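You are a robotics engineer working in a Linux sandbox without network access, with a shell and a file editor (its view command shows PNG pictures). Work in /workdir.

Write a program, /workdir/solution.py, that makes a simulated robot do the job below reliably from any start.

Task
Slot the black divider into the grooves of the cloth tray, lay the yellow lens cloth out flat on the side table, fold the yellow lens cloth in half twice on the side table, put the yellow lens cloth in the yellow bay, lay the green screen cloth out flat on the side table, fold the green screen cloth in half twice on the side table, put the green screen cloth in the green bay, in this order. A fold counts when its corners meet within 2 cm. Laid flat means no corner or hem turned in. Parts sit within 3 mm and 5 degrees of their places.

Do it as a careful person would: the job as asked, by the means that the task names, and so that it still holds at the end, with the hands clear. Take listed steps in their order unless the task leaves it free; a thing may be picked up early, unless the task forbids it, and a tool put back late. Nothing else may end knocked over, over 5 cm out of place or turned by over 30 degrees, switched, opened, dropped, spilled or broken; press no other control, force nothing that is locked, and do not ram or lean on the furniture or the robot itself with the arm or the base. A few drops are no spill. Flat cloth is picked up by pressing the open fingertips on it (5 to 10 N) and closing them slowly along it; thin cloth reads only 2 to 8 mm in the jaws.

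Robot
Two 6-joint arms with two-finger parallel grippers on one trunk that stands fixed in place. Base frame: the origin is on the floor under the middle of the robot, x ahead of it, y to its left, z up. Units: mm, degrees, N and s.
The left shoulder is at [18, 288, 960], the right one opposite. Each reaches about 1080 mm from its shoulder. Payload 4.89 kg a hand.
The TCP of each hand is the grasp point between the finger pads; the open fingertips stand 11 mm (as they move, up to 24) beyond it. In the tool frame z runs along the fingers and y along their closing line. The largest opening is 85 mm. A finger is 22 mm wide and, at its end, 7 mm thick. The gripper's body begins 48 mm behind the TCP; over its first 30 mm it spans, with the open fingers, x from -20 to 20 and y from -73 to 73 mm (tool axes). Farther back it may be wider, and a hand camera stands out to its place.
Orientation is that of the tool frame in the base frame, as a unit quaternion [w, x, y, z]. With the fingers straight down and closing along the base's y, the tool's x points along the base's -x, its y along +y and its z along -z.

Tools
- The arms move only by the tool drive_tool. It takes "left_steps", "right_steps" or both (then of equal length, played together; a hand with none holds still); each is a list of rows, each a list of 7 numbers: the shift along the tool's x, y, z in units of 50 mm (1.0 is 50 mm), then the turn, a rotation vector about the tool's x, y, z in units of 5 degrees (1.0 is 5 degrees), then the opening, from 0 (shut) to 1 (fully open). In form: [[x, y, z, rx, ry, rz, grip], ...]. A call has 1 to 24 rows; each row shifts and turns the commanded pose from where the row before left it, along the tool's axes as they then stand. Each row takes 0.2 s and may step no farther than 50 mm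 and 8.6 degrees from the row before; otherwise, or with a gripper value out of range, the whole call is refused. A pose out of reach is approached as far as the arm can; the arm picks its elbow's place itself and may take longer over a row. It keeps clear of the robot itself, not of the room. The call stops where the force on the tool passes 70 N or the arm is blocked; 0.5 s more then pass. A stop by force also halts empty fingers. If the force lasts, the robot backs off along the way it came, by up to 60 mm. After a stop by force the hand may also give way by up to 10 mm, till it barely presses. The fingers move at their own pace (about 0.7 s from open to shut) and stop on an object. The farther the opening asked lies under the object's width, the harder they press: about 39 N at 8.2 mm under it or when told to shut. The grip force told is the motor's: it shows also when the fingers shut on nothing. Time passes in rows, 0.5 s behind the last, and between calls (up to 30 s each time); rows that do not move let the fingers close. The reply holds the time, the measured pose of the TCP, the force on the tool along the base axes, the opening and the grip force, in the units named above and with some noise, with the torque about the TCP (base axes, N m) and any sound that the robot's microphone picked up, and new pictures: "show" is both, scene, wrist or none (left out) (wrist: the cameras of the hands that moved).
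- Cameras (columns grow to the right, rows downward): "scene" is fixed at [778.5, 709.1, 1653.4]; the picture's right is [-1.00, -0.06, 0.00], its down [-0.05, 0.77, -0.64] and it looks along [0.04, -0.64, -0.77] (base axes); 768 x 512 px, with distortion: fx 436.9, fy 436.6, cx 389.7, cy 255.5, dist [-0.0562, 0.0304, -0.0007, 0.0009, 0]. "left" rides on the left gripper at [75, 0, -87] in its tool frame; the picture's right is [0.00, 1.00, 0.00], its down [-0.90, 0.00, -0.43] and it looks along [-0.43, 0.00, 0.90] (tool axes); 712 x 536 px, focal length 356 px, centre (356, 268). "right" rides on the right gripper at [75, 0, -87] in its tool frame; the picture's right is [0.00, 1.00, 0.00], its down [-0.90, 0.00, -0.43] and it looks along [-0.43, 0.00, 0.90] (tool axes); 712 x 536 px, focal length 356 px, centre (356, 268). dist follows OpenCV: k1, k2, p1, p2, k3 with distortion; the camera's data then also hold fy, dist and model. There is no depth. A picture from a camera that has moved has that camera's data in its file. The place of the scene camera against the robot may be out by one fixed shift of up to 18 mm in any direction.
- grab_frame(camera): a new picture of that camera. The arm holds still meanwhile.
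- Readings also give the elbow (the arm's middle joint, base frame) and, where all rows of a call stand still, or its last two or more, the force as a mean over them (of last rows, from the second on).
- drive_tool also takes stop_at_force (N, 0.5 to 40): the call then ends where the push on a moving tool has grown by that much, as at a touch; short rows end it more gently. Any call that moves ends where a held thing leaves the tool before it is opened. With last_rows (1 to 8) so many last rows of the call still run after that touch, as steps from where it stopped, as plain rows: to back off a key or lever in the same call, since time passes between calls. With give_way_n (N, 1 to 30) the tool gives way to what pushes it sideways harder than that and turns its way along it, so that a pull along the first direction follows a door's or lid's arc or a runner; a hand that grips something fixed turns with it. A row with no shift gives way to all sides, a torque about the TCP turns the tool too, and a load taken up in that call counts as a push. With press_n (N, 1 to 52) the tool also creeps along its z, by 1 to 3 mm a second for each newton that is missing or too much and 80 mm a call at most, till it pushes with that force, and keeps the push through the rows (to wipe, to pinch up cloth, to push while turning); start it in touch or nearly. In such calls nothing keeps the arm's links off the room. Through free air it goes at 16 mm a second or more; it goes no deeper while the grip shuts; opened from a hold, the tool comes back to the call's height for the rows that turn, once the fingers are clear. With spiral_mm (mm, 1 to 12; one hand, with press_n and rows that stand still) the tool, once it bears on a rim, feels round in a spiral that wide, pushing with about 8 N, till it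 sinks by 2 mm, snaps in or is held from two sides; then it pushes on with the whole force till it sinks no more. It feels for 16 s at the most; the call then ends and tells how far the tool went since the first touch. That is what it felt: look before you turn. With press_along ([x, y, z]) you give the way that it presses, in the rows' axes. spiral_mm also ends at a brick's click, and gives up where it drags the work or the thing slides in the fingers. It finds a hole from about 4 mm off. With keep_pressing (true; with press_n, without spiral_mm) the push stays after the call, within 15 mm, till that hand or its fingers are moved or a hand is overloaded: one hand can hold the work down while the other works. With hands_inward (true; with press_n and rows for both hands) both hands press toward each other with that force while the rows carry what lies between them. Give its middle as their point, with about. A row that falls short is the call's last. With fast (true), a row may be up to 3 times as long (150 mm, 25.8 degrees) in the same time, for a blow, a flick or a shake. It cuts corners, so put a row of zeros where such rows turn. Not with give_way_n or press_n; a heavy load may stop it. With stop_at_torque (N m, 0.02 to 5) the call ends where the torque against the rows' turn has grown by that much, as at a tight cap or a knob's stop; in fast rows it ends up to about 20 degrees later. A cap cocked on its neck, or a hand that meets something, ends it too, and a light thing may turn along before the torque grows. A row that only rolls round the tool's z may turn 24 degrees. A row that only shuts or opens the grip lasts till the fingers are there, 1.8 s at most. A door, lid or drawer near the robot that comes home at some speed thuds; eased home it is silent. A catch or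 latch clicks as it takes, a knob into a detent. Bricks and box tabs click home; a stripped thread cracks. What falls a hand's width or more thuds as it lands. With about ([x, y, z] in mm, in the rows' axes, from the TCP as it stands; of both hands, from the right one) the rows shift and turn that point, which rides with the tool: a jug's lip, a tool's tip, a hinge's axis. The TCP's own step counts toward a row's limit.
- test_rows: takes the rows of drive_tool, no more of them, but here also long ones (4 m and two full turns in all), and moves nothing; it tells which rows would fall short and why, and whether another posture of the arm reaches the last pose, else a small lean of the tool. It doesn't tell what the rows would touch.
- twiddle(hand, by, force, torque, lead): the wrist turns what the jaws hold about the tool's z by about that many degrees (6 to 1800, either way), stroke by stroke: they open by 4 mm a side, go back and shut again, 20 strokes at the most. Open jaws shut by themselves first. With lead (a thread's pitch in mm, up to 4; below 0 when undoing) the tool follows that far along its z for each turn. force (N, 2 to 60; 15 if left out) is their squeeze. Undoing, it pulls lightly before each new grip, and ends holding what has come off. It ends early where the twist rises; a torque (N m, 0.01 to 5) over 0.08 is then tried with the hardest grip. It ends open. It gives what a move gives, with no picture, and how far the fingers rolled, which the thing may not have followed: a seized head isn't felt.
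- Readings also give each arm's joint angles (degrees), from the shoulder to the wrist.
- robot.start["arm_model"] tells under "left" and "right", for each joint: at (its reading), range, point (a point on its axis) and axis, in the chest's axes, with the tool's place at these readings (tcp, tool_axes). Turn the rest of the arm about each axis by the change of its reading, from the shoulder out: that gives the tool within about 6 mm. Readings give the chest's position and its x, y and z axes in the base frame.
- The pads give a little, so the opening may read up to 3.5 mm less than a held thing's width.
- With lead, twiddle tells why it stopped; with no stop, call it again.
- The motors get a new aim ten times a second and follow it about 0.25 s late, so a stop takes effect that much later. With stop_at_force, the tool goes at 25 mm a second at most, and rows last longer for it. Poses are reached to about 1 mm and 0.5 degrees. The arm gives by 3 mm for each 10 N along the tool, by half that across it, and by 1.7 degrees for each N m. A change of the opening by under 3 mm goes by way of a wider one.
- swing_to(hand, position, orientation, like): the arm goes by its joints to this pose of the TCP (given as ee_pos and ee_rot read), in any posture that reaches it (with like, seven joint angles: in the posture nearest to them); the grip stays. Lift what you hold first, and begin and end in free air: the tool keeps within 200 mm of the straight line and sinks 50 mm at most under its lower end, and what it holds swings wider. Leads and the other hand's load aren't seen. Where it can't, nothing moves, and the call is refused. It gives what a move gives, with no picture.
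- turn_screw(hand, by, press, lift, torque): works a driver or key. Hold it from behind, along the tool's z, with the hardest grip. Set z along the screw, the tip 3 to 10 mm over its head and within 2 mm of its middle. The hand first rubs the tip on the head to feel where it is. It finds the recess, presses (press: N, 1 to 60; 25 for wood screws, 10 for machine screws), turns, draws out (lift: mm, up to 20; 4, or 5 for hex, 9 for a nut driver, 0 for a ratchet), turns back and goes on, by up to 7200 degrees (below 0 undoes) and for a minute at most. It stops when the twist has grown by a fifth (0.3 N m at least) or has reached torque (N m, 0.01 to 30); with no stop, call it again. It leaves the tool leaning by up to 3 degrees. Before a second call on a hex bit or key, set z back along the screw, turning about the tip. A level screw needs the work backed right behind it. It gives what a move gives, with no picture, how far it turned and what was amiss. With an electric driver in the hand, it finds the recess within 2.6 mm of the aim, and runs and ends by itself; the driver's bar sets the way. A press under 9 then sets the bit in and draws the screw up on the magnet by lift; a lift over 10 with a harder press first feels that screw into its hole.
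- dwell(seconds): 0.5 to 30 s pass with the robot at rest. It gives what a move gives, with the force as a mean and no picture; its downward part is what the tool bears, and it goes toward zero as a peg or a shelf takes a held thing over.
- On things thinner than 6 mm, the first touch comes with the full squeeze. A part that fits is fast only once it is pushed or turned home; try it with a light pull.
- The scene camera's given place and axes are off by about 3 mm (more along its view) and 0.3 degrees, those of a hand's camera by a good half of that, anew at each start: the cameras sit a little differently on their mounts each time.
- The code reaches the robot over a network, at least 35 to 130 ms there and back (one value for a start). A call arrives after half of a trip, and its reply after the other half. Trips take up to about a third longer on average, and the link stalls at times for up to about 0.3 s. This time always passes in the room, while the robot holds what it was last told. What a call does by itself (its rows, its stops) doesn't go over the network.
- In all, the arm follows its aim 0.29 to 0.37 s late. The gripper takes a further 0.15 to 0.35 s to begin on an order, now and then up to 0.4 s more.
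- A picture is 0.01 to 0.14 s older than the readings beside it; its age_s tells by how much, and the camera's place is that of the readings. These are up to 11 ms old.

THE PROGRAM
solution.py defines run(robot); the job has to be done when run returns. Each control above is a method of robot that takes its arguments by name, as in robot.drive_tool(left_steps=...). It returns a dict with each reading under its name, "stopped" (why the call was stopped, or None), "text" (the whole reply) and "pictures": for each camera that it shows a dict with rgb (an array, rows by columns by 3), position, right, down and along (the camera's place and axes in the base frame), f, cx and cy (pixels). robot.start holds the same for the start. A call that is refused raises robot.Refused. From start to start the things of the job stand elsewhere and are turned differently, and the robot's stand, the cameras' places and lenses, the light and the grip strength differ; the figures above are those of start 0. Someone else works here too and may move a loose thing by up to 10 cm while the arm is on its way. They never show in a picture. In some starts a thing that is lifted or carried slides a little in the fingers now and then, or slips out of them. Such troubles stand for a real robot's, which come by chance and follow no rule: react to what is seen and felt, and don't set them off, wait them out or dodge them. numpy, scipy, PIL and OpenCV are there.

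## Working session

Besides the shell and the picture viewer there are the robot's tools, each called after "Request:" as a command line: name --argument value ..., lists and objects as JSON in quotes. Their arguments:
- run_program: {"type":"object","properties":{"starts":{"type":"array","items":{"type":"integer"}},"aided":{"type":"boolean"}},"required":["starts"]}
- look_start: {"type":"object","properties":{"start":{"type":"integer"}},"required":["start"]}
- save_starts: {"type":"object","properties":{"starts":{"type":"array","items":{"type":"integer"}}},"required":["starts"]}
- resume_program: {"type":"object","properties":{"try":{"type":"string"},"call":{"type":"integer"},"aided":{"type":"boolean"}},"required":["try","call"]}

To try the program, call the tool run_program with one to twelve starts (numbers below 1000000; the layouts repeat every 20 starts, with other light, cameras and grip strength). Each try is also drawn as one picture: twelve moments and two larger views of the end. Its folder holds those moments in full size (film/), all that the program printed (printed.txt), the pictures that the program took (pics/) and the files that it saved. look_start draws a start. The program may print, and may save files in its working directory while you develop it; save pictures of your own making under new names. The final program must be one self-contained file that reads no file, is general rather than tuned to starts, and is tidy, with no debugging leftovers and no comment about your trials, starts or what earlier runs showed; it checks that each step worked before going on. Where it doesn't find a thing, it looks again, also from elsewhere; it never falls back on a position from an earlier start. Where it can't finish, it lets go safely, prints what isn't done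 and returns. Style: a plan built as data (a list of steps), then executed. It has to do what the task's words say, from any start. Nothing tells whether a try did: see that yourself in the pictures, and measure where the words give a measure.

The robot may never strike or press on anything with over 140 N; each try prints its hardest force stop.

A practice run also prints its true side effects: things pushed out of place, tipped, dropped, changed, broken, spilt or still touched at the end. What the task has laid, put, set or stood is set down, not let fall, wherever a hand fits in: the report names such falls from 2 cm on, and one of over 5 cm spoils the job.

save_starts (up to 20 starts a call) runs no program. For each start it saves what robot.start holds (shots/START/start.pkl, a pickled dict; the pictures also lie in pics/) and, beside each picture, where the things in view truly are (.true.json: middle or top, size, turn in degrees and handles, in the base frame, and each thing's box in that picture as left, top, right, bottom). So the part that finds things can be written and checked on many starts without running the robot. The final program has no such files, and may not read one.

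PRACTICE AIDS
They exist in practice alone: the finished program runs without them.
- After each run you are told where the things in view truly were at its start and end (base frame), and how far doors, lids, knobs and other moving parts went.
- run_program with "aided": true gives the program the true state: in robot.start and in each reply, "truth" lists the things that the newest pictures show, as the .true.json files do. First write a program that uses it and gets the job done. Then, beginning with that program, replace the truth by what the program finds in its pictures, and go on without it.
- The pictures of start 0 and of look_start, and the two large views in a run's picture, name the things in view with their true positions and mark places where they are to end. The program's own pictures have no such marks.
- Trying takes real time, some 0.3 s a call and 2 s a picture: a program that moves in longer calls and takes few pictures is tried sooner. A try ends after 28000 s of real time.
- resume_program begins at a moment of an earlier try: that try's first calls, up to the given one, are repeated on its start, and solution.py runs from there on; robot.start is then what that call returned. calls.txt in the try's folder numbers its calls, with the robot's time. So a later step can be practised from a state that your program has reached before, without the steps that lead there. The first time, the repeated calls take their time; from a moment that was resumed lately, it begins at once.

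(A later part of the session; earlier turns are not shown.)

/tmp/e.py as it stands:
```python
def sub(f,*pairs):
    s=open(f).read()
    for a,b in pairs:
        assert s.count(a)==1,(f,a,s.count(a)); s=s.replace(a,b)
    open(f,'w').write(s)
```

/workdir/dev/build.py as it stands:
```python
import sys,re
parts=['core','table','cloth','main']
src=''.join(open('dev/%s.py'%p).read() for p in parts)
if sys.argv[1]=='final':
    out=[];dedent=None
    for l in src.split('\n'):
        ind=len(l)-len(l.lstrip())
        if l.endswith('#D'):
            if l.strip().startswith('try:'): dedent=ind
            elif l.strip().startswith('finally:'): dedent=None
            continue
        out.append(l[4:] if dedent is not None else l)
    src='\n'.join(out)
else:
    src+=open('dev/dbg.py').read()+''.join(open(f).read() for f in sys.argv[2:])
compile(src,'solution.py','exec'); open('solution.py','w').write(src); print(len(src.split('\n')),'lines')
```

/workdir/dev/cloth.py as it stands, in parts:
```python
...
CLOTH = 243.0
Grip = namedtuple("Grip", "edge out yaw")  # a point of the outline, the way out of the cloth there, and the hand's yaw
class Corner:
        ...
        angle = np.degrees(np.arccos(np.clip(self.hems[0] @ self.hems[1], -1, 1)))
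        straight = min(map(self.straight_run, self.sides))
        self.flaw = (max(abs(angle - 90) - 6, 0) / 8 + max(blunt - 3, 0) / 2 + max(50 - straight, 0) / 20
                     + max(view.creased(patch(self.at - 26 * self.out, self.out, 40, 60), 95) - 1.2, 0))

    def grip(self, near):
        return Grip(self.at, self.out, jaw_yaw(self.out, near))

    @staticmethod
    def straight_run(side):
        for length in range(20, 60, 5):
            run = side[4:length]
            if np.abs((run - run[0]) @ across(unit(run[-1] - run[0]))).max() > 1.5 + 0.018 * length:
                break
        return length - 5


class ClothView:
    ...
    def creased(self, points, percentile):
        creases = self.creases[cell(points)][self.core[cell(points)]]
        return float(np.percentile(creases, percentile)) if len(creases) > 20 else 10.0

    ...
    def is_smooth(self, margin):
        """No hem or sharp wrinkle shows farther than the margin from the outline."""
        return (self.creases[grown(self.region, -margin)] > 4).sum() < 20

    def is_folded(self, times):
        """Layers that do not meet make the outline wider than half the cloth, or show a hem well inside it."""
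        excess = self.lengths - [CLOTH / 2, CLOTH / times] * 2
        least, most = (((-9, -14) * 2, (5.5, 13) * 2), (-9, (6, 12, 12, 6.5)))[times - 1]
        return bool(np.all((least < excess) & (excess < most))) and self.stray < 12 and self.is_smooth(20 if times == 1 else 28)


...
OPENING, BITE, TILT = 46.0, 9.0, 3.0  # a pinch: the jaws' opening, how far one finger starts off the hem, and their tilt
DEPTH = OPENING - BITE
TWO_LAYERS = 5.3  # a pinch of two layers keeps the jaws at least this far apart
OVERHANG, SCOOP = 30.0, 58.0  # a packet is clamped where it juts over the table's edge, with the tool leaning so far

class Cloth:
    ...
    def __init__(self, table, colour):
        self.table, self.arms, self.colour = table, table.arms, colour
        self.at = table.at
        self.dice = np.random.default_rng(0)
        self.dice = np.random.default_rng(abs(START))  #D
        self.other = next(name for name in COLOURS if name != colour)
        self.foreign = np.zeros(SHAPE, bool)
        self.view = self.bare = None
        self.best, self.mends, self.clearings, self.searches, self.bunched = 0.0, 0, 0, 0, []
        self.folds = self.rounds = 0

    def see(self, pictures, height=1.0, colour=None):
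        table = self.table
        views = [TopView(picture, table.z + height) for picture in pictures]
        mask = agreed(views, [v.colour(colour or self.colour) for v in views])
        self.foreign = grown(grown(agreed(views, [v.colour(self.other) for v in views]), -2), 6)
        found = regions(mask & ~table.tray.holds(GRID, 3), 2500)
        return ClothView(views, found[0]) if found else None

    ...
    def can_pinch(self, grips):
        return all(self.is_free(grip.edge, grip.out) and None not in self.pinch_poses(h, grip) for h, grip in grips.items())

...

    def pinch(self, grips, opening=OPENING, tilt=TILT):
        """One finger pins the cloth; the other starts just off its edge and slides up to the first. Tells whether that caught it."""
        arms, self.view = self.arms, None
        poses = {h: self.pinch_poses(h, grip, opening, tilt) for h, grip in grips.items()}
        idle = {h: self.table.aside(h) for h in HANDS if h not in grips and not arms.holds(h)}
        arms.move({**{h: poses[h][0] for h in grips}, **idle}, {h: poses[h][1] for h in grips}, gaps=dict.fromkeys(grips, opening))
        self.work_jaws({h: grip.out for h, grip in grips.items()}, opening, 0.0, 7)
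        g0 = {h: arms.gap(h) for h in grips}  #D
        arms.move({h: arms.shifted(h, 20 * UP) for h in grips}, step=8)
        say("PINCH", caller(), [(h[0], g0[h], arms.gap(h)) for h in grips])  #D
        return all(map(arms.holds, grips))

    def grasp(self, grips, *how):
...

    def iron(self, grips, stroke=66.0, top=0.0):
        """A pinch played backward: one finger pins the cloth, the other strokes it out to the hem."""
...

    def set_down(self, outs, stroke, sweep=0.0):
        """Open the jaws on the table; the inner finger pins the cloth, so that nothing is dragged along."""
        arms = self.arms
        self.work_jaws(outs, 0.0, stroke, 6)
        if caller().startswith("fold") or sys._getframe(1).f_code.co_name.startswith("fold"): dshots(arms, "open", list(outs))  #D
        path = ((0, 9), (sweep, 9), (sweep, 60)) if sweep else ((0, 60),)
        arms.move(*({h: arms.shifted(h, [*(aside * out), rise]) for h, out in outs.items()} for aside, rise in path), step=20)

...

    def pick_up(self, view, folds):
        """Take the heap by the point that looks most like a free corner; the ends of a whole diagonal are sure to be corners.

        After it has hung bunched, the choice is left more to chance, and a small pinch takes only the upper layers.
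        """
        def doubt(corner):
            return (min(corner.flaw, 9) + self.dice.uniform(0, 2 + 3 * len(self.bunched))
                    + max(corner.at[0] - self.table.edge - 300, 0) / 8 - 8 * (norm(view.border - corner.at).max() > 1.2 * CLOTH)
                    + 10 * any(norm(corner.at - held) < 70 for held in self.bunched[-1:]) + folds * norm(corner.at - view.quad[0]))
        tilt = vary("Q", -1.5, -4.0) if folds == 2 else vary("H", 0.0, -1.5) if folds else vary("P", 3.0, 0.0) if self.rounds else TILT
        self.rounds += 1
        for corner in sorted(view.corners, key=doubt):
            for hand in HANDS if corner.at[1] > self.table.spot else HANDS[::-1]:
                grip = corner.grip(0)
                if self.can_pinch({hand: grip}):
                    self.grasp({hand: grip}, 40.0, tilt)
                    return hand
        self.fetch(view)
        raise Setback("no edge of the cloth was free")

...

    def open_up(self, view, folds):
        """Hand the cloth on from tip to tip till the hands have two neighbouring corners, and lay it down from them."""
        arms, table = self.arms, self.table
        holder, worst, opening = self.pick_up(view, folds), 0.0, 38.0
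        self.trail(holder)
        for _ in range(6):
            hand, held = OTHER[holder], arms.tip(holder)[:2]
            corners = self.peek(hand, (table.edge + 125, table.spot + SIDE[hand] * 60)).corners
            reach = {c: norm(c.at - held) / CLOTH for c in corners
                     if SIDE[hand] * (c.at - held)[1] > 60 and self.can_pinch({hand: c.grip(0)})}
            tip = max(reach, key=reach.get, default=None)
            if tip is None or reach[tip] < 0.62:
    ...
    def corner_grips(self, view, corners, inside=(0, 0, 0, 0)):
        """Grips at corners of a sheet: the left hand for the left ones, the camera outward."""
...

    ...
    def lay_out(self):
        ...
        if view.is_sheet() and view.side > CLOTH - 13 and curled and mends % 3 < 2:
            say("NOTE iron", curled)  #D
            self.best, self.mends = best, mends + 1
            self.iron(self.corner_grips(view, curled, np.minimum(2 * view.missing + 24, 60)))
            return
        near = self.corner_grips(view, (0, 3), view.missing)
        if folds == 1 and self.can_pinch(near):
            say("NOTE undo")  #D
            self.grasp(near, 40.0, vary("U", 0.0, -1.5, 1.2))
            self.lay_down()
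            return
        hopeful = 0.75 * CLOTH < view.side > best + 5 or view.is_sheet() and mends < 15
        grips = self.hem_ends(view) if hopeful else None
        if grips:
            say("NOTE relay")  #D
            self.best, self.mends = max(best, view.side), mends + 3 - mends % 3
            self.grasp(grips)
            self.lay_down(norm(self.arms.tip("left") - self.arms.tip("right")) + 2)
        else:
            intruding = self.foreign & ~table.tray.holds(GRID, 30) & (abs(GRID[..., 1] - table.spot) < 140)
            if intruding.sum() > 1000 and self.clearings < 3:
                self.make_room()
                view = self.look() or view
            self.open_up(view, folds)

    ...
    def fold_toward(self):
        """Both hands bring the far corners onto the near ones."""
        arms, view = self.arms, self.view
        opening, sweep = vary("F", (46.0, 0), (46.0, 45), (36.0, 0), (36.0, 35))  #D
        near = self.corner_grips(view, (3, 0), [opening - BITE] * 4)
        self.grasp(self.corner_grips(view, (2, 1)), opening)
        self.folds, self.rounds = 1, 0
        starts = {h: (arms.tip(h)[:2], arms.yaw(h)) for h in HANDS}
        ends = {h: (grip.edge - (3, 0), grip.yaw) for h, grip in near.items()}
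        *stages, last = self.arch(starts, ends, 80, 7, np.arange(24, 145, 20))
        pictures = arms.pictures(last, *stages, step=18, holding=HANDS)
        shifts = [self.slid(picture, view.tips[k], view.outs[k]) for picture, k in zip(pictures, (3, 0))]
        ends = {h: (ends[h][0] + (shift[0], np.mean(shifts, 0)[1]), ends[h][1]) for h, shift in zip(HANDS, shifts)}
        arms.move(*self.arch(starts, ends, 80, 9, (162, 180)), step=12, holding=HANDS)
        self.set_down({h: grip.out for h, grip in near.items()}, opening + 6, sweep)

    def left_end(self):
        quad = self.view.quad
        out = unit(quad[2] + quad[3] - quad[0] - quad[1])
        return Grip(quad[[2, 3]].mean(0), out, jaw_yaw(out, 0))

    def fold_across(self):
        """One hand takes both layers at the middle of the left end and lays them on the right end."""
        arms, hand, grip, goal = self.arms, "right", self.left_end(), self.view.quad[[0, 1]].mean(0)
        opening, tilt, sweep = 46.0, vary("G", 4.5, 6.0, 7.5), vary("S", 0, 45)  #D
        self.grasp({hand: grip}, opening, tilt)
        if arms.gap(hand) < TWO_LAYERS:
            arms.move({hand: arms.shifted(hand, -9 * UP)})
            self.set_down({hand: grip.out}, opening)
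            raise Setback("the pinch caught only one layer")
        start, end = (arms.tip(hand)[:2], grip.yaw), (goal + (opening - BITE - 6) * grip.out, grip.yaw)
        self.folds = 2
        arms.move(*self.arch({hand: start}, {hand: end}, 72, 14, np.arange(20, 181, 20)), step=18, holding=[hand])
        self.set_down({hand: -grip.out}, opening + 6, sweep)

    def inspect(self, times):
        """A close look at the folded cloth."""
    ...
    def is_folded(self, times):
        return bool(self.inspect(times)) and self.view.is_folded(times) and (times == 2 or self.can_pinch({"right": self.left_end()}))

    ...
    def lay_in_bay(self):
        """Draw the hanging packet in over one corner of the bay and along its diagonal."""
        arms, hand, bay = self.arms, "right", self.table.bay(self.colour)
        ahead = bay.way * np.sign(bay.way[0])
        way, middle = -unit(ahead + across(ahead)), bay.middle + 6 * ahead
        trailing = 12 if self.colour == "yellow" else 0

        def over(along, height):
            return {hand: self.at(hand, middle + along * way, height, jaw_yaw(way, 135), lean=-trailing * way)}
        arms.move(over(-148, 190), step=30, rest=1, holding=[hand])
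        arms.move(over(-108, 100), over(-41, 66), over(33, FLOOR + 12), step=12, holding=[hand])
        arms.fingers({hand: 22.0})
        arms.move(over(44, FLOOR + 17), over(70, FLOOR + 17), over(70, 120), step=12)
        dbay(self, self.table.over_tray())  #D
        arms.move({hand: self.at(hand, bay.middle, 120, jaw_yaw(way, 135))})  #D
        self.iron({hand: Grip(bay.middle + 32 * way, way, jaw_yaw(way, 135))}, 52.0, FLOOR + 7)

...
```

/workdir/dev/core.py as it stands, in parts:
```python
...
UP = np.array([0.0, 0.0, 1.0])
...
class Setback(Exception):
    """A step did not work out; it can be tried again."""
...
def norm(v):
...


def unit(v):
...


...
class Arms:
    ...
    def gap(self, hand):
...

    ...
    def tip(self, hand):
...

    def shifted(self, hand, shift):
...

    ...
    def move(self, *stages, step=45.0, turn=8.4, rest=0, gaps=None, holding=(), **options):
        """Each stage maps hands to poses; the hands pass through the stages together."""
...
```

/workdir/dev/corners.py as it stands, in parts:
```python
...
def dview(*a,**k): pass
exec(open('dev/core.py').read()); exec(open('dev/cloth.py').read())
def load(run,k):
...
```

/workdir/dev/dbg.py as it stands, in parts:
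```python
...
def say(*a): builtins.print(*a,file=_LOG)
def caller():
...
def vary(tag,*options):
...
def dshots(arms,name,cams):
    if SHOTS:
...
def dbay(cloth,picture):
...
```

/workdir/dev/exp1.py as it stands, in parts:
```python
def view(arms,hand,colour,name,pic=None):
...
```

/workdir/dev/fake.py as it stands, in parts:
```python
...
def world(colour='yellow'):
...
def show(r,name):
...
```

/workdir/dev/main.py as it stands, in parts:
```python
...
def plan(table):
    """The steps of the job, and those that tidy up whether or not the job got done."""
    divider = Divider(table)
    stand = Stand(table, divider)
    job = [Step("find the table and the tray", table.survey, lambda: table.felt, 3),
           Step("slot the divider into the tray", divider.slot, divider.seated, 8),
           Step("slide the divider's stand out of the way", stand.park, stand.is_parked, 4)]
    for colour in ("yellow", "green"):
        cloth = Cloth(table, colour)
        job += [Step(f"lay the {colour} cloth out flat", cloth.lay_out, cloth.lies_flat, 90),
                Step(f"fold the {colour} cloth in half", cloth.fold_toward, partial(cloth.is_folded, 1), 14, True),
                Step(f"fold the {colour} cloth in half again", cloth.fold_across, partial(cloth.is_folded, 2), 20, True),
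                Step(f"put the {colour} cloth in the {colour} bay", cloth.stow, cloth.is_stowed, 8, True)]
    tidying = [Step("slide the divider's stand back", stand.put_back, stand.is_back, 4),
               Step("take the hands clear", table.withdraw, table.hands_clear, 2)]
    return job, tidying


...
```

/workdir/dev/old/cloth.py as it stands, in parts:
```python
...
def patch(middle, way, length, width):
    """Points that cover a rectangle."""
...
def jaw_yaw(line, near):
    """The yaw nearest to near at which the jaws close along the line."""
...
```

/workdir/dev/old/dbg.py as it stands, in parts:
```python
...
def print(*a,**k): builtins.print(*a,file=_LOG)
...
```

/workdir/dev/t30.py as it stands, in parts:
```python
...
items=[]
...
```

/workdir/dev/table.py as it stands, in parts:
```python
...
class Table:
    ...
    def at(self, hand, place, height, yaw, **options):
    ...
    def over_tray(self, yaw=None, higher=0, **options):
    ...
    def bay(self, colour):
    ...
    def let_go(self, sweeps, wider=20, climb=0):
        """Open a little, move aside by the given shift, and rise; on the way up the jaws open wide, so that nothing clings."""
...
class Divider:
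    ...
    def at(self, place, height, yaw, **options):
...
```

```bash
cd /workdir; python dev/seq2.py 030 2>&1 | cut -c1-700; cat dev/f1.py
```

```text
856 125 (2.0) (2.2) 242 i 242 i 241 r (2.1,2.7) 244 r (2.0,3.2) 242 i 242 i 243 r (2.1,1.3) !grip was 185 P1 (2.8) (2.8) (1.9) 199 P1 (2.0) (2.6) (2.7) 174 P0 (3.0) (1.9) (1.8) 240 
    @508 F2 (1.4,1.6) <H BAD> <Hi BAD> 172 u U1 (1.9,2.1) 242 
    @580 F2 (1.6,1.5) <H BAD> <Hi ok> G2 S0 (3.7) !pinch caught <Ht ok> G0 S1 (4.6) !pinch caught <Ht BAD> 169 u U1 (1.9,2.3) 243 
    @693 F0 (2.0,2.1) <H BAD> <Hi BAD> 172 H0 (1.9) (1.9) (1.6) 240 i 241 
    @833 F3 (2.8,1.7) <H ok> 172 u U1 (2.5,2.3) 184 (2.4) (2.9) (1.7) 224 r (3.0,2.0) 227 P0 (2.5) (1.8) (1.9) 240 i 241 
    @1082 F0 (2.2,2.5) <H BAD> <Hi ok> G2 S1 (2.0) !pinch caught <Ht ok> G0 S0 (3.3) !pinch caught <Ht BAD>
857 126 (2.2) (2.0) (2.2) 240 i 240 
    @268 F2 (1.5,1.5) <H ok> G0 S1 (3.6) !pinch caught <Ht ok> G2 S0 (4.4) !pinch caught <Ht BAD> 167 u U1 (1.6,2.0) 240 i 241 
    @380 F1 (2.2,2.3) <H BAD> <Hi ok> 172 u U1 (1.9,1.9) 216 r (2.4,3.4) 243 i 237 
    @496 F3 (1.4,2.0) <H BAD> <Hi BAD> 162 H0 (2.2) (2.6) (2.4) (2.1) (2.3) (1.8) 186 P1 (2.4) (1.9) (1.9) (1.6) 199 P1 (2.1) (1.7) !grip was 226 r (1.8,1.5) 242 i 241 
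    @906 F1 (2.2,2.0) <H BAD> <Hi BAD> 171 H1 (2.0) (2.1) (2.3) (2.0) 242 i 242 
    @1076 F1 (2.1,2.0) <H BAD> <Hi ok> G2 S1 (6.3) <Q ok>
858 !grip was !divider could !divider could !grip was !divider could !divider could 126 (1.9) (1.9) 236 i 236 i 236 r (3.3,2.4) 241 
    @435 F0 (2.9,2.3) <H BAD> <Hi BAD> 174 H1 (2.4) (4.6) (2.0) 190 P0 (2.0) (2.6) (1.7) 196 P1 (1.9) (0.0) (8.0) 241 i 242 
    @711 F0 (1.6,1.6) <H BAD> <Hi BAD> 163 u U2 (3.3,3.1) 152 (2.6) (3.4) (2.4) 148 P0 (2.6) (2.7) (2.9) (2.5) 154 P0 (2.0) (2.3) (2.8) 172 P1 (2.2) (1.9) (2.0) 228 r (1.5,2.8) 227 P0 (1.8) (2.9) (2.2) 162
859 124 (1.9) (1.6) 241 
    @207 F3 (2.1,2.2) <H ok> G0 S0 (2.6) !pinch caught <Ht ok> G2 S0 (2.7) !pinch caught <Ht BAD> 167 u U0 (1.6,1.8) 175 (2.5) (2.0) (1.9) (2.3) 236 i 233 r (2.0,2.3) 242 i 242 
    @463 F2 (2.0,1.8) <H BAD> <Hi BAD> 171 H1 (1.5) (1.7) (1.2) !grip was 139 P0 (4.3) (1.6) (2.2) 241 i 241 
    @687 F0 (2.0,1.9) <H ok> G2 S1 (1.7) !pinch caught <Ht ok> G2 S1 (2.0) !pinch caught <Ht ok> G1 S0 (1.9) !pinch caught <Ht BAD> 168 u U2 (2.4,2.5) 165 (3.0) (2.3) (1.2) 182 P0 (2.1) (2.1) 237 i 239 
    @967 F3 (2.7,1.6) !grip was 161 u U0 (1.9,3.2) 226 r (1.9,2.7) 242 i 243 i 242 
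    @1087 F3 (1.8,1.7) <H BAD> <Hi BAD> 153 u U1 (1.6,2.4) 214
860 124 (2.3) (4.1) (2.6) 234 i 230 r (2.1,2.8) 239 i 240 
    @234 F2 (2.1,2.0) <H BAD> <Hi ok> G1 S1 (4.0) !pinch caught <Ht BAD> 167 u U0 (3.3,3.3) 172 (2.7) (2.9) (2.3) 183 P0 (2.0) (2.7) (2.1) 238 i 240 
    @496 F2 (1.5,1.9) <H ok> <Hi ok> G0 S1 (4.2) !pinch caught <Ht ok> G0 S1 (4.3) !pinch caught <Ht BAD> 167 u U0 (3.2,2.2) 175 (2.6) (1.9) (2.4) 240 i 241 
    @704 F1 (2.1,1.8) <H BAD> <Hi ok> 171 H0 (2.5) (2.6) (2.7) 224 r (3.7,4.1) 228 P1 (2.1) (2.4) (2.3) 231 i 231 i 231 r (3.3,2.0) 228 P1 (2.4) (1.8) (2.6) 238 i 237 r (2.2,3.3) 227 r (2.5,2.8) 239 i 239
861 124 (2.0) (1.5) (1.9) 228 r (1.9,2.8) 241 
    @221 F1 (2.0,2.1) <H BAD> <Hi ok> G1 S0 (2.4) !pinch caught <Ht ok> G2 S0 (2.5) !pinch caught <Ht BAD> 171 H1 (3.3) (1.9) (2.5) (1.8) 139 P0 (2.3) (2.9) (2.8) 168 P1 (8.6) (1.9) 230 P0 (1.9) (2.7) (2.4) 240 i 240 
    @650 F1 (2.8,2.1) <H BAD> <Hi BAD> 170 H0 (2.3) (2.8) (2.7) (1.4) !grip was 241 i 243 i 243 P1 (0.2) !pinch missed 240 i 240 i 241 P0 (2.0) (2.2) 241 i 240 i 240 r (3.0,2.6) 242 i 241 
    @1007 F2 (2.4,1.8) <H BAD> <Hi BAD> 175 H1 (1.6) (2.3) (2.7) 175
862 127 (0.0) !pinch missed 126 P1 (1.9) (1.7) (1.9) 243 i 243 
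    @210 F2 (1.6,0.0) !pinch missed 243 i 244 
    @240 F0 (2.3,1.6) <H BAD> <Hi BAD> 159 H1 (1.8) (1.7) (2.0) 242 
    @363 F3 (1.5,1.6) <H BAD> <Hi BAD> 174 u U0 (2.5,2.2) 177 (2.4) (1.9) (2.4) 242 
    @512 F0 (1.9,2.1) <H ok> 173 u U0 (1.9,2.6) 173 (2.4) (1.4) (2.5) 242 i 242 i 242 
    @676 F1 (1.8,2.1) <H BAD> <Hi BAD> 168 H0 (2.2) (2.1) (1.8) 241 i 241 i 242 r (1.6,2.2) 246 i 246 
    @865 F1 (1.6,2.3) <H ok> <Hi ok> G2 S0 (1.9) !pinch caught <Ht ok> G1 S0 (2.5) !pinch caught <Ht BAD> 164 u U1 (2.1,2.4) 179 (1.6) (3.0) (1.3) 244 
    @1057 F0 (2.3,2.0) <H ok> <Hi ok> G1 S1 (1.6) !pinch caught <Ht ok> G0 S0 (2.3) !pinch caught <Ht BAD> 170 u U2 (2.8,2.0) 172
863 125 (0.1) !pinch missed 126 P1 (1.9) (2.1) (2.4) 238 i 240 
    @254 F0 (1.7,2.2) <H BAD> <Hi BAD> 172 H0 (2.2) (3.9) (1.8) 180 P0 (2.4) (2.3) (1.8) 232 i 233 i 233 r (3.2,2.7) 240 i 241 
    @530 F0 (2.6,1.9) <H ok> <Hi ok> G1 S1 (10.8) <Q BAD> <Qi BAD> 127 Q0 (2.1) (2.5) (2.0) 238 i 240 
    @703 F2 (1.8,1.9) <H ok> G1 S0 (1.9) !pinch caught <Ht ok> G2 S0 (2.0) !pinch caught <Ht BAD> 170 u U2 (3.2,2.8) 171 (3.4) (3.0) (2.1) 150 P0 (2.8) (1.4) (2.3) (2.0) 238 i 240 
    @1014 F0 (2.1,2.1) <H ok> <Hi ok> G0 S1 (3.8) !pinch caught <Ht ok> G1 S1 (9.5) <Q ok> 122 Q0 (2.7) (2.6) (2.6) 162
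864 123 (1.8) (2.9) (2.6) 187 P0 (1.9) (2.1) (2.6) 241 
    @271 F0 (2.8,2.4) <H BAD> <Hi BAD> 166 H0 (2.8) (2.1) (2.9) (2.2) 241 i 241 
    @436 F3 (2.0,2.3) <H ok> 170 H0 (2.5) (2.6) (2.8) (2.0) 239 i 241 i 241 r (2.2,1.5) 240 
    @631 F0 (2.5,2.3) <H BAD> <Hi BAD> 158 u U0 (3.5,2.8) 162 (2.3) (3.1) (5.0) (2.8) 163 P1 (2.6) (7.0) (2.8) 162 P0 (0.1) !pinch missed 163 P1 (2.6) (2.8) (2.2) 228 r (2.9,3.1) 241 i 239 
    @1026 F0 (1.8,3.0) <H BAD> <Hi ok> G0 S0 (3.7) !pinch caught <Ht ok> G2 S1 (4.8) !pinch caught <Ht BAD>
865 124 (1.9) (3.3) (2.2) 236 i 241 r (2.0,2.2) 240 
    @219 F3 (1.9,2.0) <H BAD> <Hi ok> G2 S1 (2.8) !pinch caught <Ht BAD> 165 H1 (2.2) (3.4) (1.9) 141 P1 (2.5) (2.7) (2.5) 134 P0 (3.4) (2.5) (2.0) 239 i 240 
    @525 F3 (1.4,0.0) !pinch missed 240 i 240 
    @556 F0 (2.8,1.9) <H BAD> <Hi ok> 170 H1 (1.9) (2.0) (1.9) 239 
    @676 F3 (2.4,2.8) <H ok> <Hi ok> 170 H0 (2.3) (1.8) (2.7) 202 P1 (1.9) (3.6) (2.3) 144 P0 (1.6) (3.3) (1.5) 211 P1 (1.8) (2.5) (2.4) 233 i 235 i 236 r (1.8,1.9) 238
866 124 (0.0) !pinch missed 124 P0 (2.7) !cloth hangs 137 P1 (2.3) (2.2) 240 i 240 
    @210 F3 (2.1,2.5) <H ok> 172 u U0 (2.8,2.1) 178 (2.1) (2.7) (1.4) 238 i 234 i 231 P0 (2.3) !cloth hangs 178 P1 (2.5) (2.4) (1.7) 238 i 239 r (2.7,2.6) 240 i 240 i 241 r (2.8,2.6) 241 
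    @578 F1 (2.1,3.0) <H ok> <Hi ok> G0 S1 (3.8) !pinch caught <Ht ok> G0 S1 (2.7) !pinch caught <Ht ok> G0 S1 (3.0) !pinch caught <Ht BAD> 164 H1 (2.0) (2.8) (2.5) 177 P0 (2.4) (2.8) (1.4) 238 i 239 i 239 r (2.7,2.7) 241 i 240 
    @916 F3 (1.7,1.6) <H ok> 171 u U0 (2.5,3.3) 153 (7.3) (7.0) (2.1) 220 r (3.0,2.5) 241 i 242 
    @1097 F2 (2.7,2.0) <H ok> G0 S1 (3.8) !pinch caught <Ht ok> G1 S0 (10.8) <Q BAD> <Qi ok>
867 125 (0.0) !pinch missed 124 P1 (2.7) !cloth hangs 128 P1 (2.0) (2.3) (1.7) 224 P1 (1.9) (2.7) (2.1) 239 i 239 
    @328 F1 (2.1,1.8) <H ok> <Hi ok> G0 S0 (3.2) !pinch caught <Ht ok> G2 S1 (4.2) !pinch caught <Ht ok> G2 S1 (4.6) !pinch caught <Ht BAD> 166 u U1 (3.0,2.4) 192 r (2.7,1.9) 238 i 239 i 239 
    @522 F2 (1.8,1.8) <H ok> G1 S1 (5.8) <Q ok> <Qi ok> 123 Q0 (1.9) (2.8) (1.9) 203 r (2.6,2.8) 242 i 240 
    @699 F3 (2.0,2.5) <H BAD> <Hi BAD> 170 H0 (2.1) (1.9) (2.2) 241 i 241 
    @844 F1 (2.0,2.0) <H ok> G1 S1 (2.9) !pinch caught <Ht ok> G0 S0 (3.7) !pinch caught <Ht ok> G2 S1 (3.3) !pinch caught <Ht ok> 169 u U2 (1.9,2.9) 164 (2.4) (3.0) (1.9) 241 i 240 
    @1063 F0 (2.6,2.6) <H BAD> <Hi BAD> 167 u U0 (1.9,2.9) 189
exec(open('/workdir/dev/fake.py').read())
def tr(f,*a):
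    try: return f(*a)
    except Setback as e: print('SB',f.__name__,e)
for colour in ('yellow','green'):
    r,t,c=world(); v=c.see(show(r,'016_start701/v15_quarter.pkl'),7); c.peek=lambda *a:v; c.colour=colour
    tr(c.push_to_edge,v)
    tr(c.take_packet,np.array([580.,-190]),toward(45)); tr(c.lay_in_bay)
    d=pickle.load(open(W+'runs/018_start725/v15_bay.pkl','rb')); r.pics=dict(left=d['before'],right=d['before']); t.tray=Box(*d['tray'])
    c.view=v; tr(c.stow); r.pics=dict(left=d['after'],right=d['after']); print(c.bare,tr(c.is_stowed),tr(c.find_in_tray)); tr(c.fetch,None)
r,t,c=world(); show(r,'016_start701/v10_look.pkl'); v=c.look()
for k in range(3): tr(c.open_up,v,k)
print(c.lies_flat()); c.fold_toward(); show(r,'016_start701/v13_half.pkl'); print(c.is_folded(1)); tr(c.fold_across); Cloth.fold_across.__globals__["TWO_LAYERS"]=0; tr(c.fold_across) if c.inspect(1) else 0
show(r,'016_start701/v15_quarter.pkl'); print(c.is_folded(2))
show(r,'016_start701/v23_look.pkl'); c.colour,c.other='green','yellow'; c.look(); tr(c.lay_out); print(c.handle(c.look())); tr(c.make_room); t.withdraw(); print(t.hands_clear())
r,t,c=world(); show(r,'016_start701/v13_half.pkl'); c.folds=1; c.view=c.inspect(1); v=c.view; tr(c.lay_out)
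c.iron(c.corner_grips(v,(0,3),[52]*4),64.0,3); print('END OK')
```

```bash
cd /workdir; cp dev/cloth.py dev/old/cloth_030.py; cp dev/table.py dev/old/table_030.py; cat > /tmp/ed1.py <<'EOF'
exec(open('/tmp/e.py').read())
sub('dev/cloth.py',
('''DEPTH = OPENING - BITE
TWO_LAYERS = 5.3  # a pinch of two layers keeps the jaws at least this far apart
''',''),
('''        self.folds = self.rounds = 0
''','''        self.folds = 0
'''),
('''    def pinch(self, grips, opening=OPENING, tilt=TILT):''','''    def pinch(self, grips, opening=OPENING, tilt=TILT, press=7):'''),
('''opening, 0.0, 7)
''','''opening, 0.0, press)
'''),
('''        if caller().startswith("fold") or sys._getframe(1).f_code.co_name.startswith("fold"): dshots(arms, "open", list(outs))  #D
''',''),
('''        tilt = vary("Q", -1.5, -4.0) if folds == 2 else vary("H", 0.0, -1.5) if folds else vary("P", 3.0, 0.0) if self.rounds else TILT
        self.rounds += 1
''',''),
('''+ 10 * any(norm(corner.at - held) < 70 for held in self.bunched[-1:]) + folds * norm(corner.at - view.quad[0]))''',
 '''+ 10 * any(norm(corner.at - held) < 70 for held in self.bunched[-1:]) + folded * norm(corner.at - view.quad[0]))'''),
('''    def pick_up(self, view, folds):''','''    def pick_up(self, view, folded):'''),
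('''self.grasp({hand: grip}, 40.0, tilt)''','''self.grasp({hand: grip}, 40.0, PEEL if folded else TILT)'''),
('''    def open_up(self, view, folds):''','''    def open_up(self, view, folded):'''),
('''self.pick_up(view, folds), 0.0''','''self.pick_up(view, folded), 0.0'''),
('''self.open_up(view, folds)''','''self.open_up(view, folds == 2)'''),
('''vary("U", 0.0, -1.5, 1.2))''','''vary("U", PEEL, -2.7))'''),
('''OVERHANG, SCOOP =''','''PEEL = -1.5  # tilted the other way, a pinch takes only the upper layer
OVERHANG, SCOOP ='''),
('''        arms, view = self.arms, self.view
        opening, sweep = vary("F", (46.0, 0), (46.0, 45), (36.0, 0), (36.0, 35))  #D
''','''        arms, view, opening = self.arms, self.view, 38.0
'''),
('''        self.folds, self.rounds = 1, 0
''','''        self.folds = 1
'''),
('''(grip.edge - (3, 0), grip.yaw)''','''(grip.edge - (3, 4), grip.yaw)'''),
('''        self.set_down({h: grip.out for h, grip in near.items()}, opening + 6, sweep)
''','''        self.set_down({h: grip.out for h, grip in near.items()}, opening + 6)
        half = self.inspect(1)
        if half and half.missing.max() < 25 and not (half.is_folded(1) and half.has_clean((0, 3))):
            say("NOTE half iron")  #D
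            self.iron(self.corner_grips(half, (0, 3), [52] * 4), 64.0, 3)
'''),
('''    def is_folded(self, times):
        """Layers''','''    def has_clean(self, corners):
        """These corners are neither cut short nor wrinkled."""
        return all(self.missing[k] < 7 and self.creased(patch(self.quad[k] - 36 * self.outs[k], self.outs[k], 36, 40), 95) < 2.5 for k in corners)

    def is_folded(self, times):
        """Layers'''),
('''        opening, tilt, sweep = 46.0, vary("G", 4.5, 6.0, 7.5), vary("S", 0, 45)  #D
        self.grasp({hand: grip}, opening, tilt)
        if arms.gap(hand) < TWO_LAYERS:
            arms.move({hand: arms.shifted(hand, -9 * UP)})
            self.set_down({hand: grip.out}, opening)
            raise Setback("the pinch caught only one layer")
        start, end = (arms.tip(hand)[:2], grip.yaw), (goal + (opening - BITE - 6) * grip.out, grip.yaw)
''','''        self.grasp({hand: grip}, OPENING, *vary("G", (3, 7), (3, 12), (1.5, 12)))
        start, end = (arms.tip(hand)[:2], grip.yaw), (goal + (OPENING - BITE - 6) * grip.out, grip.yaw)
'''),
('''        self.set_down({hand: -grip.out}, opening + 6, sweep)
''','''        if vary("S", 0, 1):
            self.set_down({hand: -grip.out}, OPENING + 6, 45)
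        else:
            self.table.let_go({hand: -50 * grip.out})
        for inside in (52, 66):
            packet = self.inspect(2)
            if packet is None or packet.lengths.max() > 0.65 * CLOTH or packet.is_folded(2) and packet.is_smooth(18):
                break
            say("NOTE quarter iron")  #D
            end = self.end_of(packet, (0, 1))
            self.iron({hand: end._replace(edge=end.edge - inside * end.out)}, inside + 12, 7)
'''),
('''    def left_end(self):
        quad = self.view.quad
        out = unit(quad[2] + quad[3] - quad[0] - quad[1])
        return Grip(quad[[2, 3]].mean(0), out, jaw_yaw(out, 0))
''','''    @staticmethod
    def end_of(view, corners):
        """A grip halfway between two corners of a folded cloth."""
        edge = view.quad[list(corners)].mean(0)
        out = unit(edge - view.quad.mean(0))
        return Grip(edge, out, jaw_yaw(out, 0))
'''),
('''        arms, hand, grip, goal = self.arms, "right", self.left_end(), self.view.quad[[0, 1]].mean(0)
''','''        arms, hand, grip, goal = self.arms, "right", self.end_of(self.view, (2, 3)), self.end_of(self.view, (0, 1)).edge
'''),
('''        return bool(self.inspect(times)) and self.view.is_folded(times) and (times == 2 or self.can_pinch({"right": self.left_end()}))''',
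'''        view = self.inspect(times)
        return bool(view) and view.is_folded(times) and (times == 2 or self.can_pinch({"right": self.end_of(view, (2, 3))}))'''),
('''        dbay(self, self.table.over_tray())  #D
        arms.move({hand: self.at(hand, bay.middle, 120, jaw_yaw(way, 135))})  #D
''',''),
)
sub('dev/main.py',('divider.seated, 8)','divider.seated, 16)'))
EOF
python /tmp/ed1.py; diff dev/old/cloth_029.py dev/cloth.py | grep -n -A14 -B2 'def fold_across\|def lay_in_bay' | head -80; sed -n '/def fold_across/,/def inspect/p;/def lay_in_bay/,/def stow/p' dev/old/cloth_029.py; cat dev/tiles.py dev/t30.py
```

```text
    def fold_across(self):
        """One hand takes both layers at the middle of the left end and lays them on the right end."""
        arms, hand, grip, goal = self.arms, "right", self.left_end(), self.view.quad[[0, 1]].mean(0)
        opening, tilt = vary("G", (46.0, 3.0), (46.0, 4.5), (54.0, 3.7))  #D
        self.grasp({hand: grip}, opening, tilt)
        if arms.gap(hand) < TWO_LAYERS:
            arms.move({hand: arms.shifted(hand, -9 * UP)})
            self.table.let_go({hand: 40 * grip.out})
            raise Setback("the pinch caught only one layer")
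        start, end = (arms.tip(hand)[:2], grip.yaw), (goal + (opening - BITE - 6) * grip.out, grip.yaw)
        arms.move(*self.arch({hand: start}, {hand: end}, 72, 15, np.arange(20, 181, 20)), step=18, holding=[hand])
        self.table.let_go({hand: -(opening + 4) * grip.out})

    def inspect(self, times):
    def lay_in_bay(self):
        """Draw the hanging packet in over one corner of the bay and along its diagonal."""
        arms, hand, bay = self.arms, "right", self.table.bay(self.colour)
        ahead = bay.way * np.sign(bay.way[0])
        way, middle = -unit(ahead + across(ahead)), bay.middle + 6 * ahead
        trailing = 12 if self.colour == "yellow" else 0

        def over(along, height):
            return {hand: self.at(hand, middle + along * way, height, jaw_yaw(way, 135), lean=-trailing * way)}
        arms.move(over(-148, 190), step=30, rest=1, holding=[hand])
        arms.move(over(-108, 100), over(-41, 66), over(33, FLOOR + 12), step=12, holding=[hand])
        arms.fingers({hand: 22.0})
        arms.move(over(44, FLOOR + 17), over(70, FLOOR + 17), over(70, 120), step=12)
        dbay(self, self.table.over_tray())  #D
        arms.move({hand: self.at(hand, bay.middle, 120, jaw_yaw(way, 135))})  #D
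        self.iron({hand: Grip(bay.middle + 32 * way, way, jaw_yaw(way, 135))}, 52.0, FLOOR + 7)

    def stow(self):
import sys,glob,re,cv2,numpy as np
# tiles.py batch half|quarter out  -- first view after each fold
items=[]
for d in sorted(glob.glob('runs/%s_*'%sys.argv[1])):
    L=open(d+'/log.txt').read().split('\n'); tag=None
    key='PINCH fold_toward' if sys.argv[2]=='half' else 'PINCH fold_across'
    for i,l in enumerate(L):
        if l.startswith(key): tag=' '.join(x[5:] for x in L[i-6:i+8] if x.startswith('VARY'))+' '+' '.join(re.findall(r', ([\d.]+)\)',l))
        p=l.split()
        if tag and p[:1]==['view'] and p[2]==sys.argv[2]:
            f=glob.glob(d+'/%s_%s*'%(p[1],p[2]))
            nxt=next((x for x in L[i:] if x.startswith('STEP')),'')
            ok=('again' in nxt) if sys.argv[2]=='half' else ('put the' in nxt)
            if f: items.append((tag,d[-3:],ok,f[0]))
            tag=None
items.sort(key=lambda t:t[0][:2].strip() if t[0][0]!=' ' else ''); ims=[]
for t,s,ok,f in items:
    im=cv2.imread(f); im=(im[:,10:320] if sys.argv[2]=='half' else im[:,110:330]).copy()
    cv2.putText(im,'%s %s %s'%(s,f.split('/')[-1][:3],t),(4,14),0,.45,(0,110,0) if ok else (0,0,200),1); ims.append(im)
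n=1600//ims[0].shape[1]; ims+=[ims[0]*0]*(-len(ims)%n)
cv2.imwrite(sys.argv[3],np.vstack([np.hstack(ims[i:i+n]) for i in range(0,len(ims),n)]))
import sys,glob,re,cv2,numpy as np
# t30.py batch variants out
items=[]
for d in sorted(glob.glob('runs/%s_*'%sys.argv[1])):
    L=open(d+'/log.txt').read().split('\n'); cur=None; last=None
    for l in L:
        p=l.split()
        if l.startswith('VARY F'): cur=[p[1],d[-3:],[]]; items.append(cur)
        if p[:1]==['view'] and p[2]=='half': last=glob.glob(d+'/%s_half*'%p[1])[0]
        if l.startswith('RES half') and 'thin' not in l: cur[2].append((last,'True' in l))
ims=[]
for v,s,fs in sorted(items):
    if v not in sys.argv[2].split(',') or not fs: continue
    row=[]
    for f,ok in fs:
        im=cv2.imread(f)[20:,10:320].copy(); cv2.putText(im,'%s %s %s'%(v,s,f.split('/')[-1][:3]),(4,14),0,.45,(0,110,0) if ok else (0,0,200),1); row.append(im)
    if len(row)<2: row.append(row[0]*0+90)
    ims.append(np.hstack(row))
n=3; ims+=[ims[0]*0]*(-len(ims)%n)
cv2.imwrite(sys.argv[3],np.vstack([np.hstack(ims[i:i+n]) for i in range(0,len(ims),n)]))
```

```bash
cd /workdir; python dev/build.py dev dev/x26.py; cat dev/fake.py | head -50; cat > /tmp/hc.py <<'EOF'
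exec(open('/workdir/dev/fake.py').read())
import glob
ims=[]
for f in sorted(glob.glob(W+'runs/030_*/v*_half.pkl')):
    r,t,c=world(); pics=show(r,f[len(W)+5:])
    c.see.__func__.__globals__['dview']=lambda *a:None
    v=c.see(pics,3.5)
    if v is None or not v.is_folded(1): continue
    cr=[v.creased(patch(v.quad[k]-36*v.outs[k],v.outs[k],36,40),95) for k in (0,3)]
    im=cv2.imread(f.replace('/v','/d').replace('_half.pkl','_half_%s.png'%f.split('start')[1][:3]))[20:,10:320].copy()
    cv2.putText(im,'L%.1f m%.0f  R%.1f m%.0f'%(cr[1],v.missing[3],cr[0],v.missing[0]),(4,14),0,.5,(0,110,0) if v.has_clean((0,3)) else (0,0,200),1)
    ims.append((max(cr),im))
ims=[i for _,i in sorted(ims,key=lambda a:a[0])]; print(len(ims)); ims=ims[-36:]
n=6; ims+=[ims[0]*0]*(-len(ims)%n)
cv2.imwrite('/tmp/hc.png',np.vstack([np.hstack(ims[i:i+n]) for i in range(0,len(ims),n)]))
EOF
python /tmp/hc.py | tail -3
```

```text
1625 lines
# kinematic stand-in for the robot: catches typos, bad rows and unreachable places
import pickle,os,sys,glob,numpy as np,tempfile
from scipy.spatial.transform import Rotation as Rt
W='/workdir/'
g={}; os.chdir(tempfile.mkdtemp(prefix='fake')); exec(compile(open(W+'solution.py').read(),'solution.py','exec'),g); globals().update(g)
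class Fake:
    class Refused(Exception): pass
    def __init__(s):
        s.start=pickle.load(open(sorted(glob.glob(W+'shots/*/start.pkl'))[0],'rb')); s.n=dict(s.start); s.pics=None; s.thick=5.0
    def drive_tool(s,show='none',**k):
        for h in ('left','right'):
            rows=k.get(h+'_steps')
            if not rows: continue
            assert len(rows)<=24
            w,x,y,z=s.n[h+'_ee_rot']; R=Rt.from_quat([x,y,z,w]); p=np.array(s.n[h+'_ee_pos'],float)
            for r in rows:
                assert np.linalg.norm(r[:3])<=1 and np.linalg.norm(r[3:6])*5<=8.6 and 0<=r[6]<=1,r
                p=p+R.apply(np.array(r[:3])*50); R=R*Rt.from_rotvec(np.array(r[3:6])*5,degrees=True)
            x,y,z,w=R.as_quat(); s.n.update({h+'_ee_pos':p.tolist(),h+'_ee_rot':[w,x,y,z],h+'_finger_gap':max(rows[-1][6]*85,s.thick)})
        s.n['clock']+=0.2*len(k.get('left_steps') or k.get('right_steps'))+0.7
        return dict(s.n,stopped=None,text='',pictures=s.pics)
    def grab_frame(s,camera): return dict(pictures=s.pics)
def world(colour='yellow'):
    r=Fake(); t=Table(Arms(r)); t.z=740.0; t.edge=610.0; t.spot=-55.0; t.tray=Box(np.array([820.,-455]),np.array([1.,0]),*TRAY); t.tray_hand='right'; t.away=1.0; t.felt=True
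    t.taken=np.zeros(SHAPE,bool); t.top=(GRID[...,0]>610)&(GRID[...,0]<1110)&(GRID[...,1]>-565)&(GRID[...,1]<495); t.cloths=np.zeros(SHAPE,bool); t.camera_error=np.zeros(3)
    return r,t,Cloth(t,colour)
def show(r,name):
    p=pickle.load(open(W+'runs/'+name,'rb'))['pictures']; r.pics=dict(left=p[0],right=p[-1]); return p
65
```

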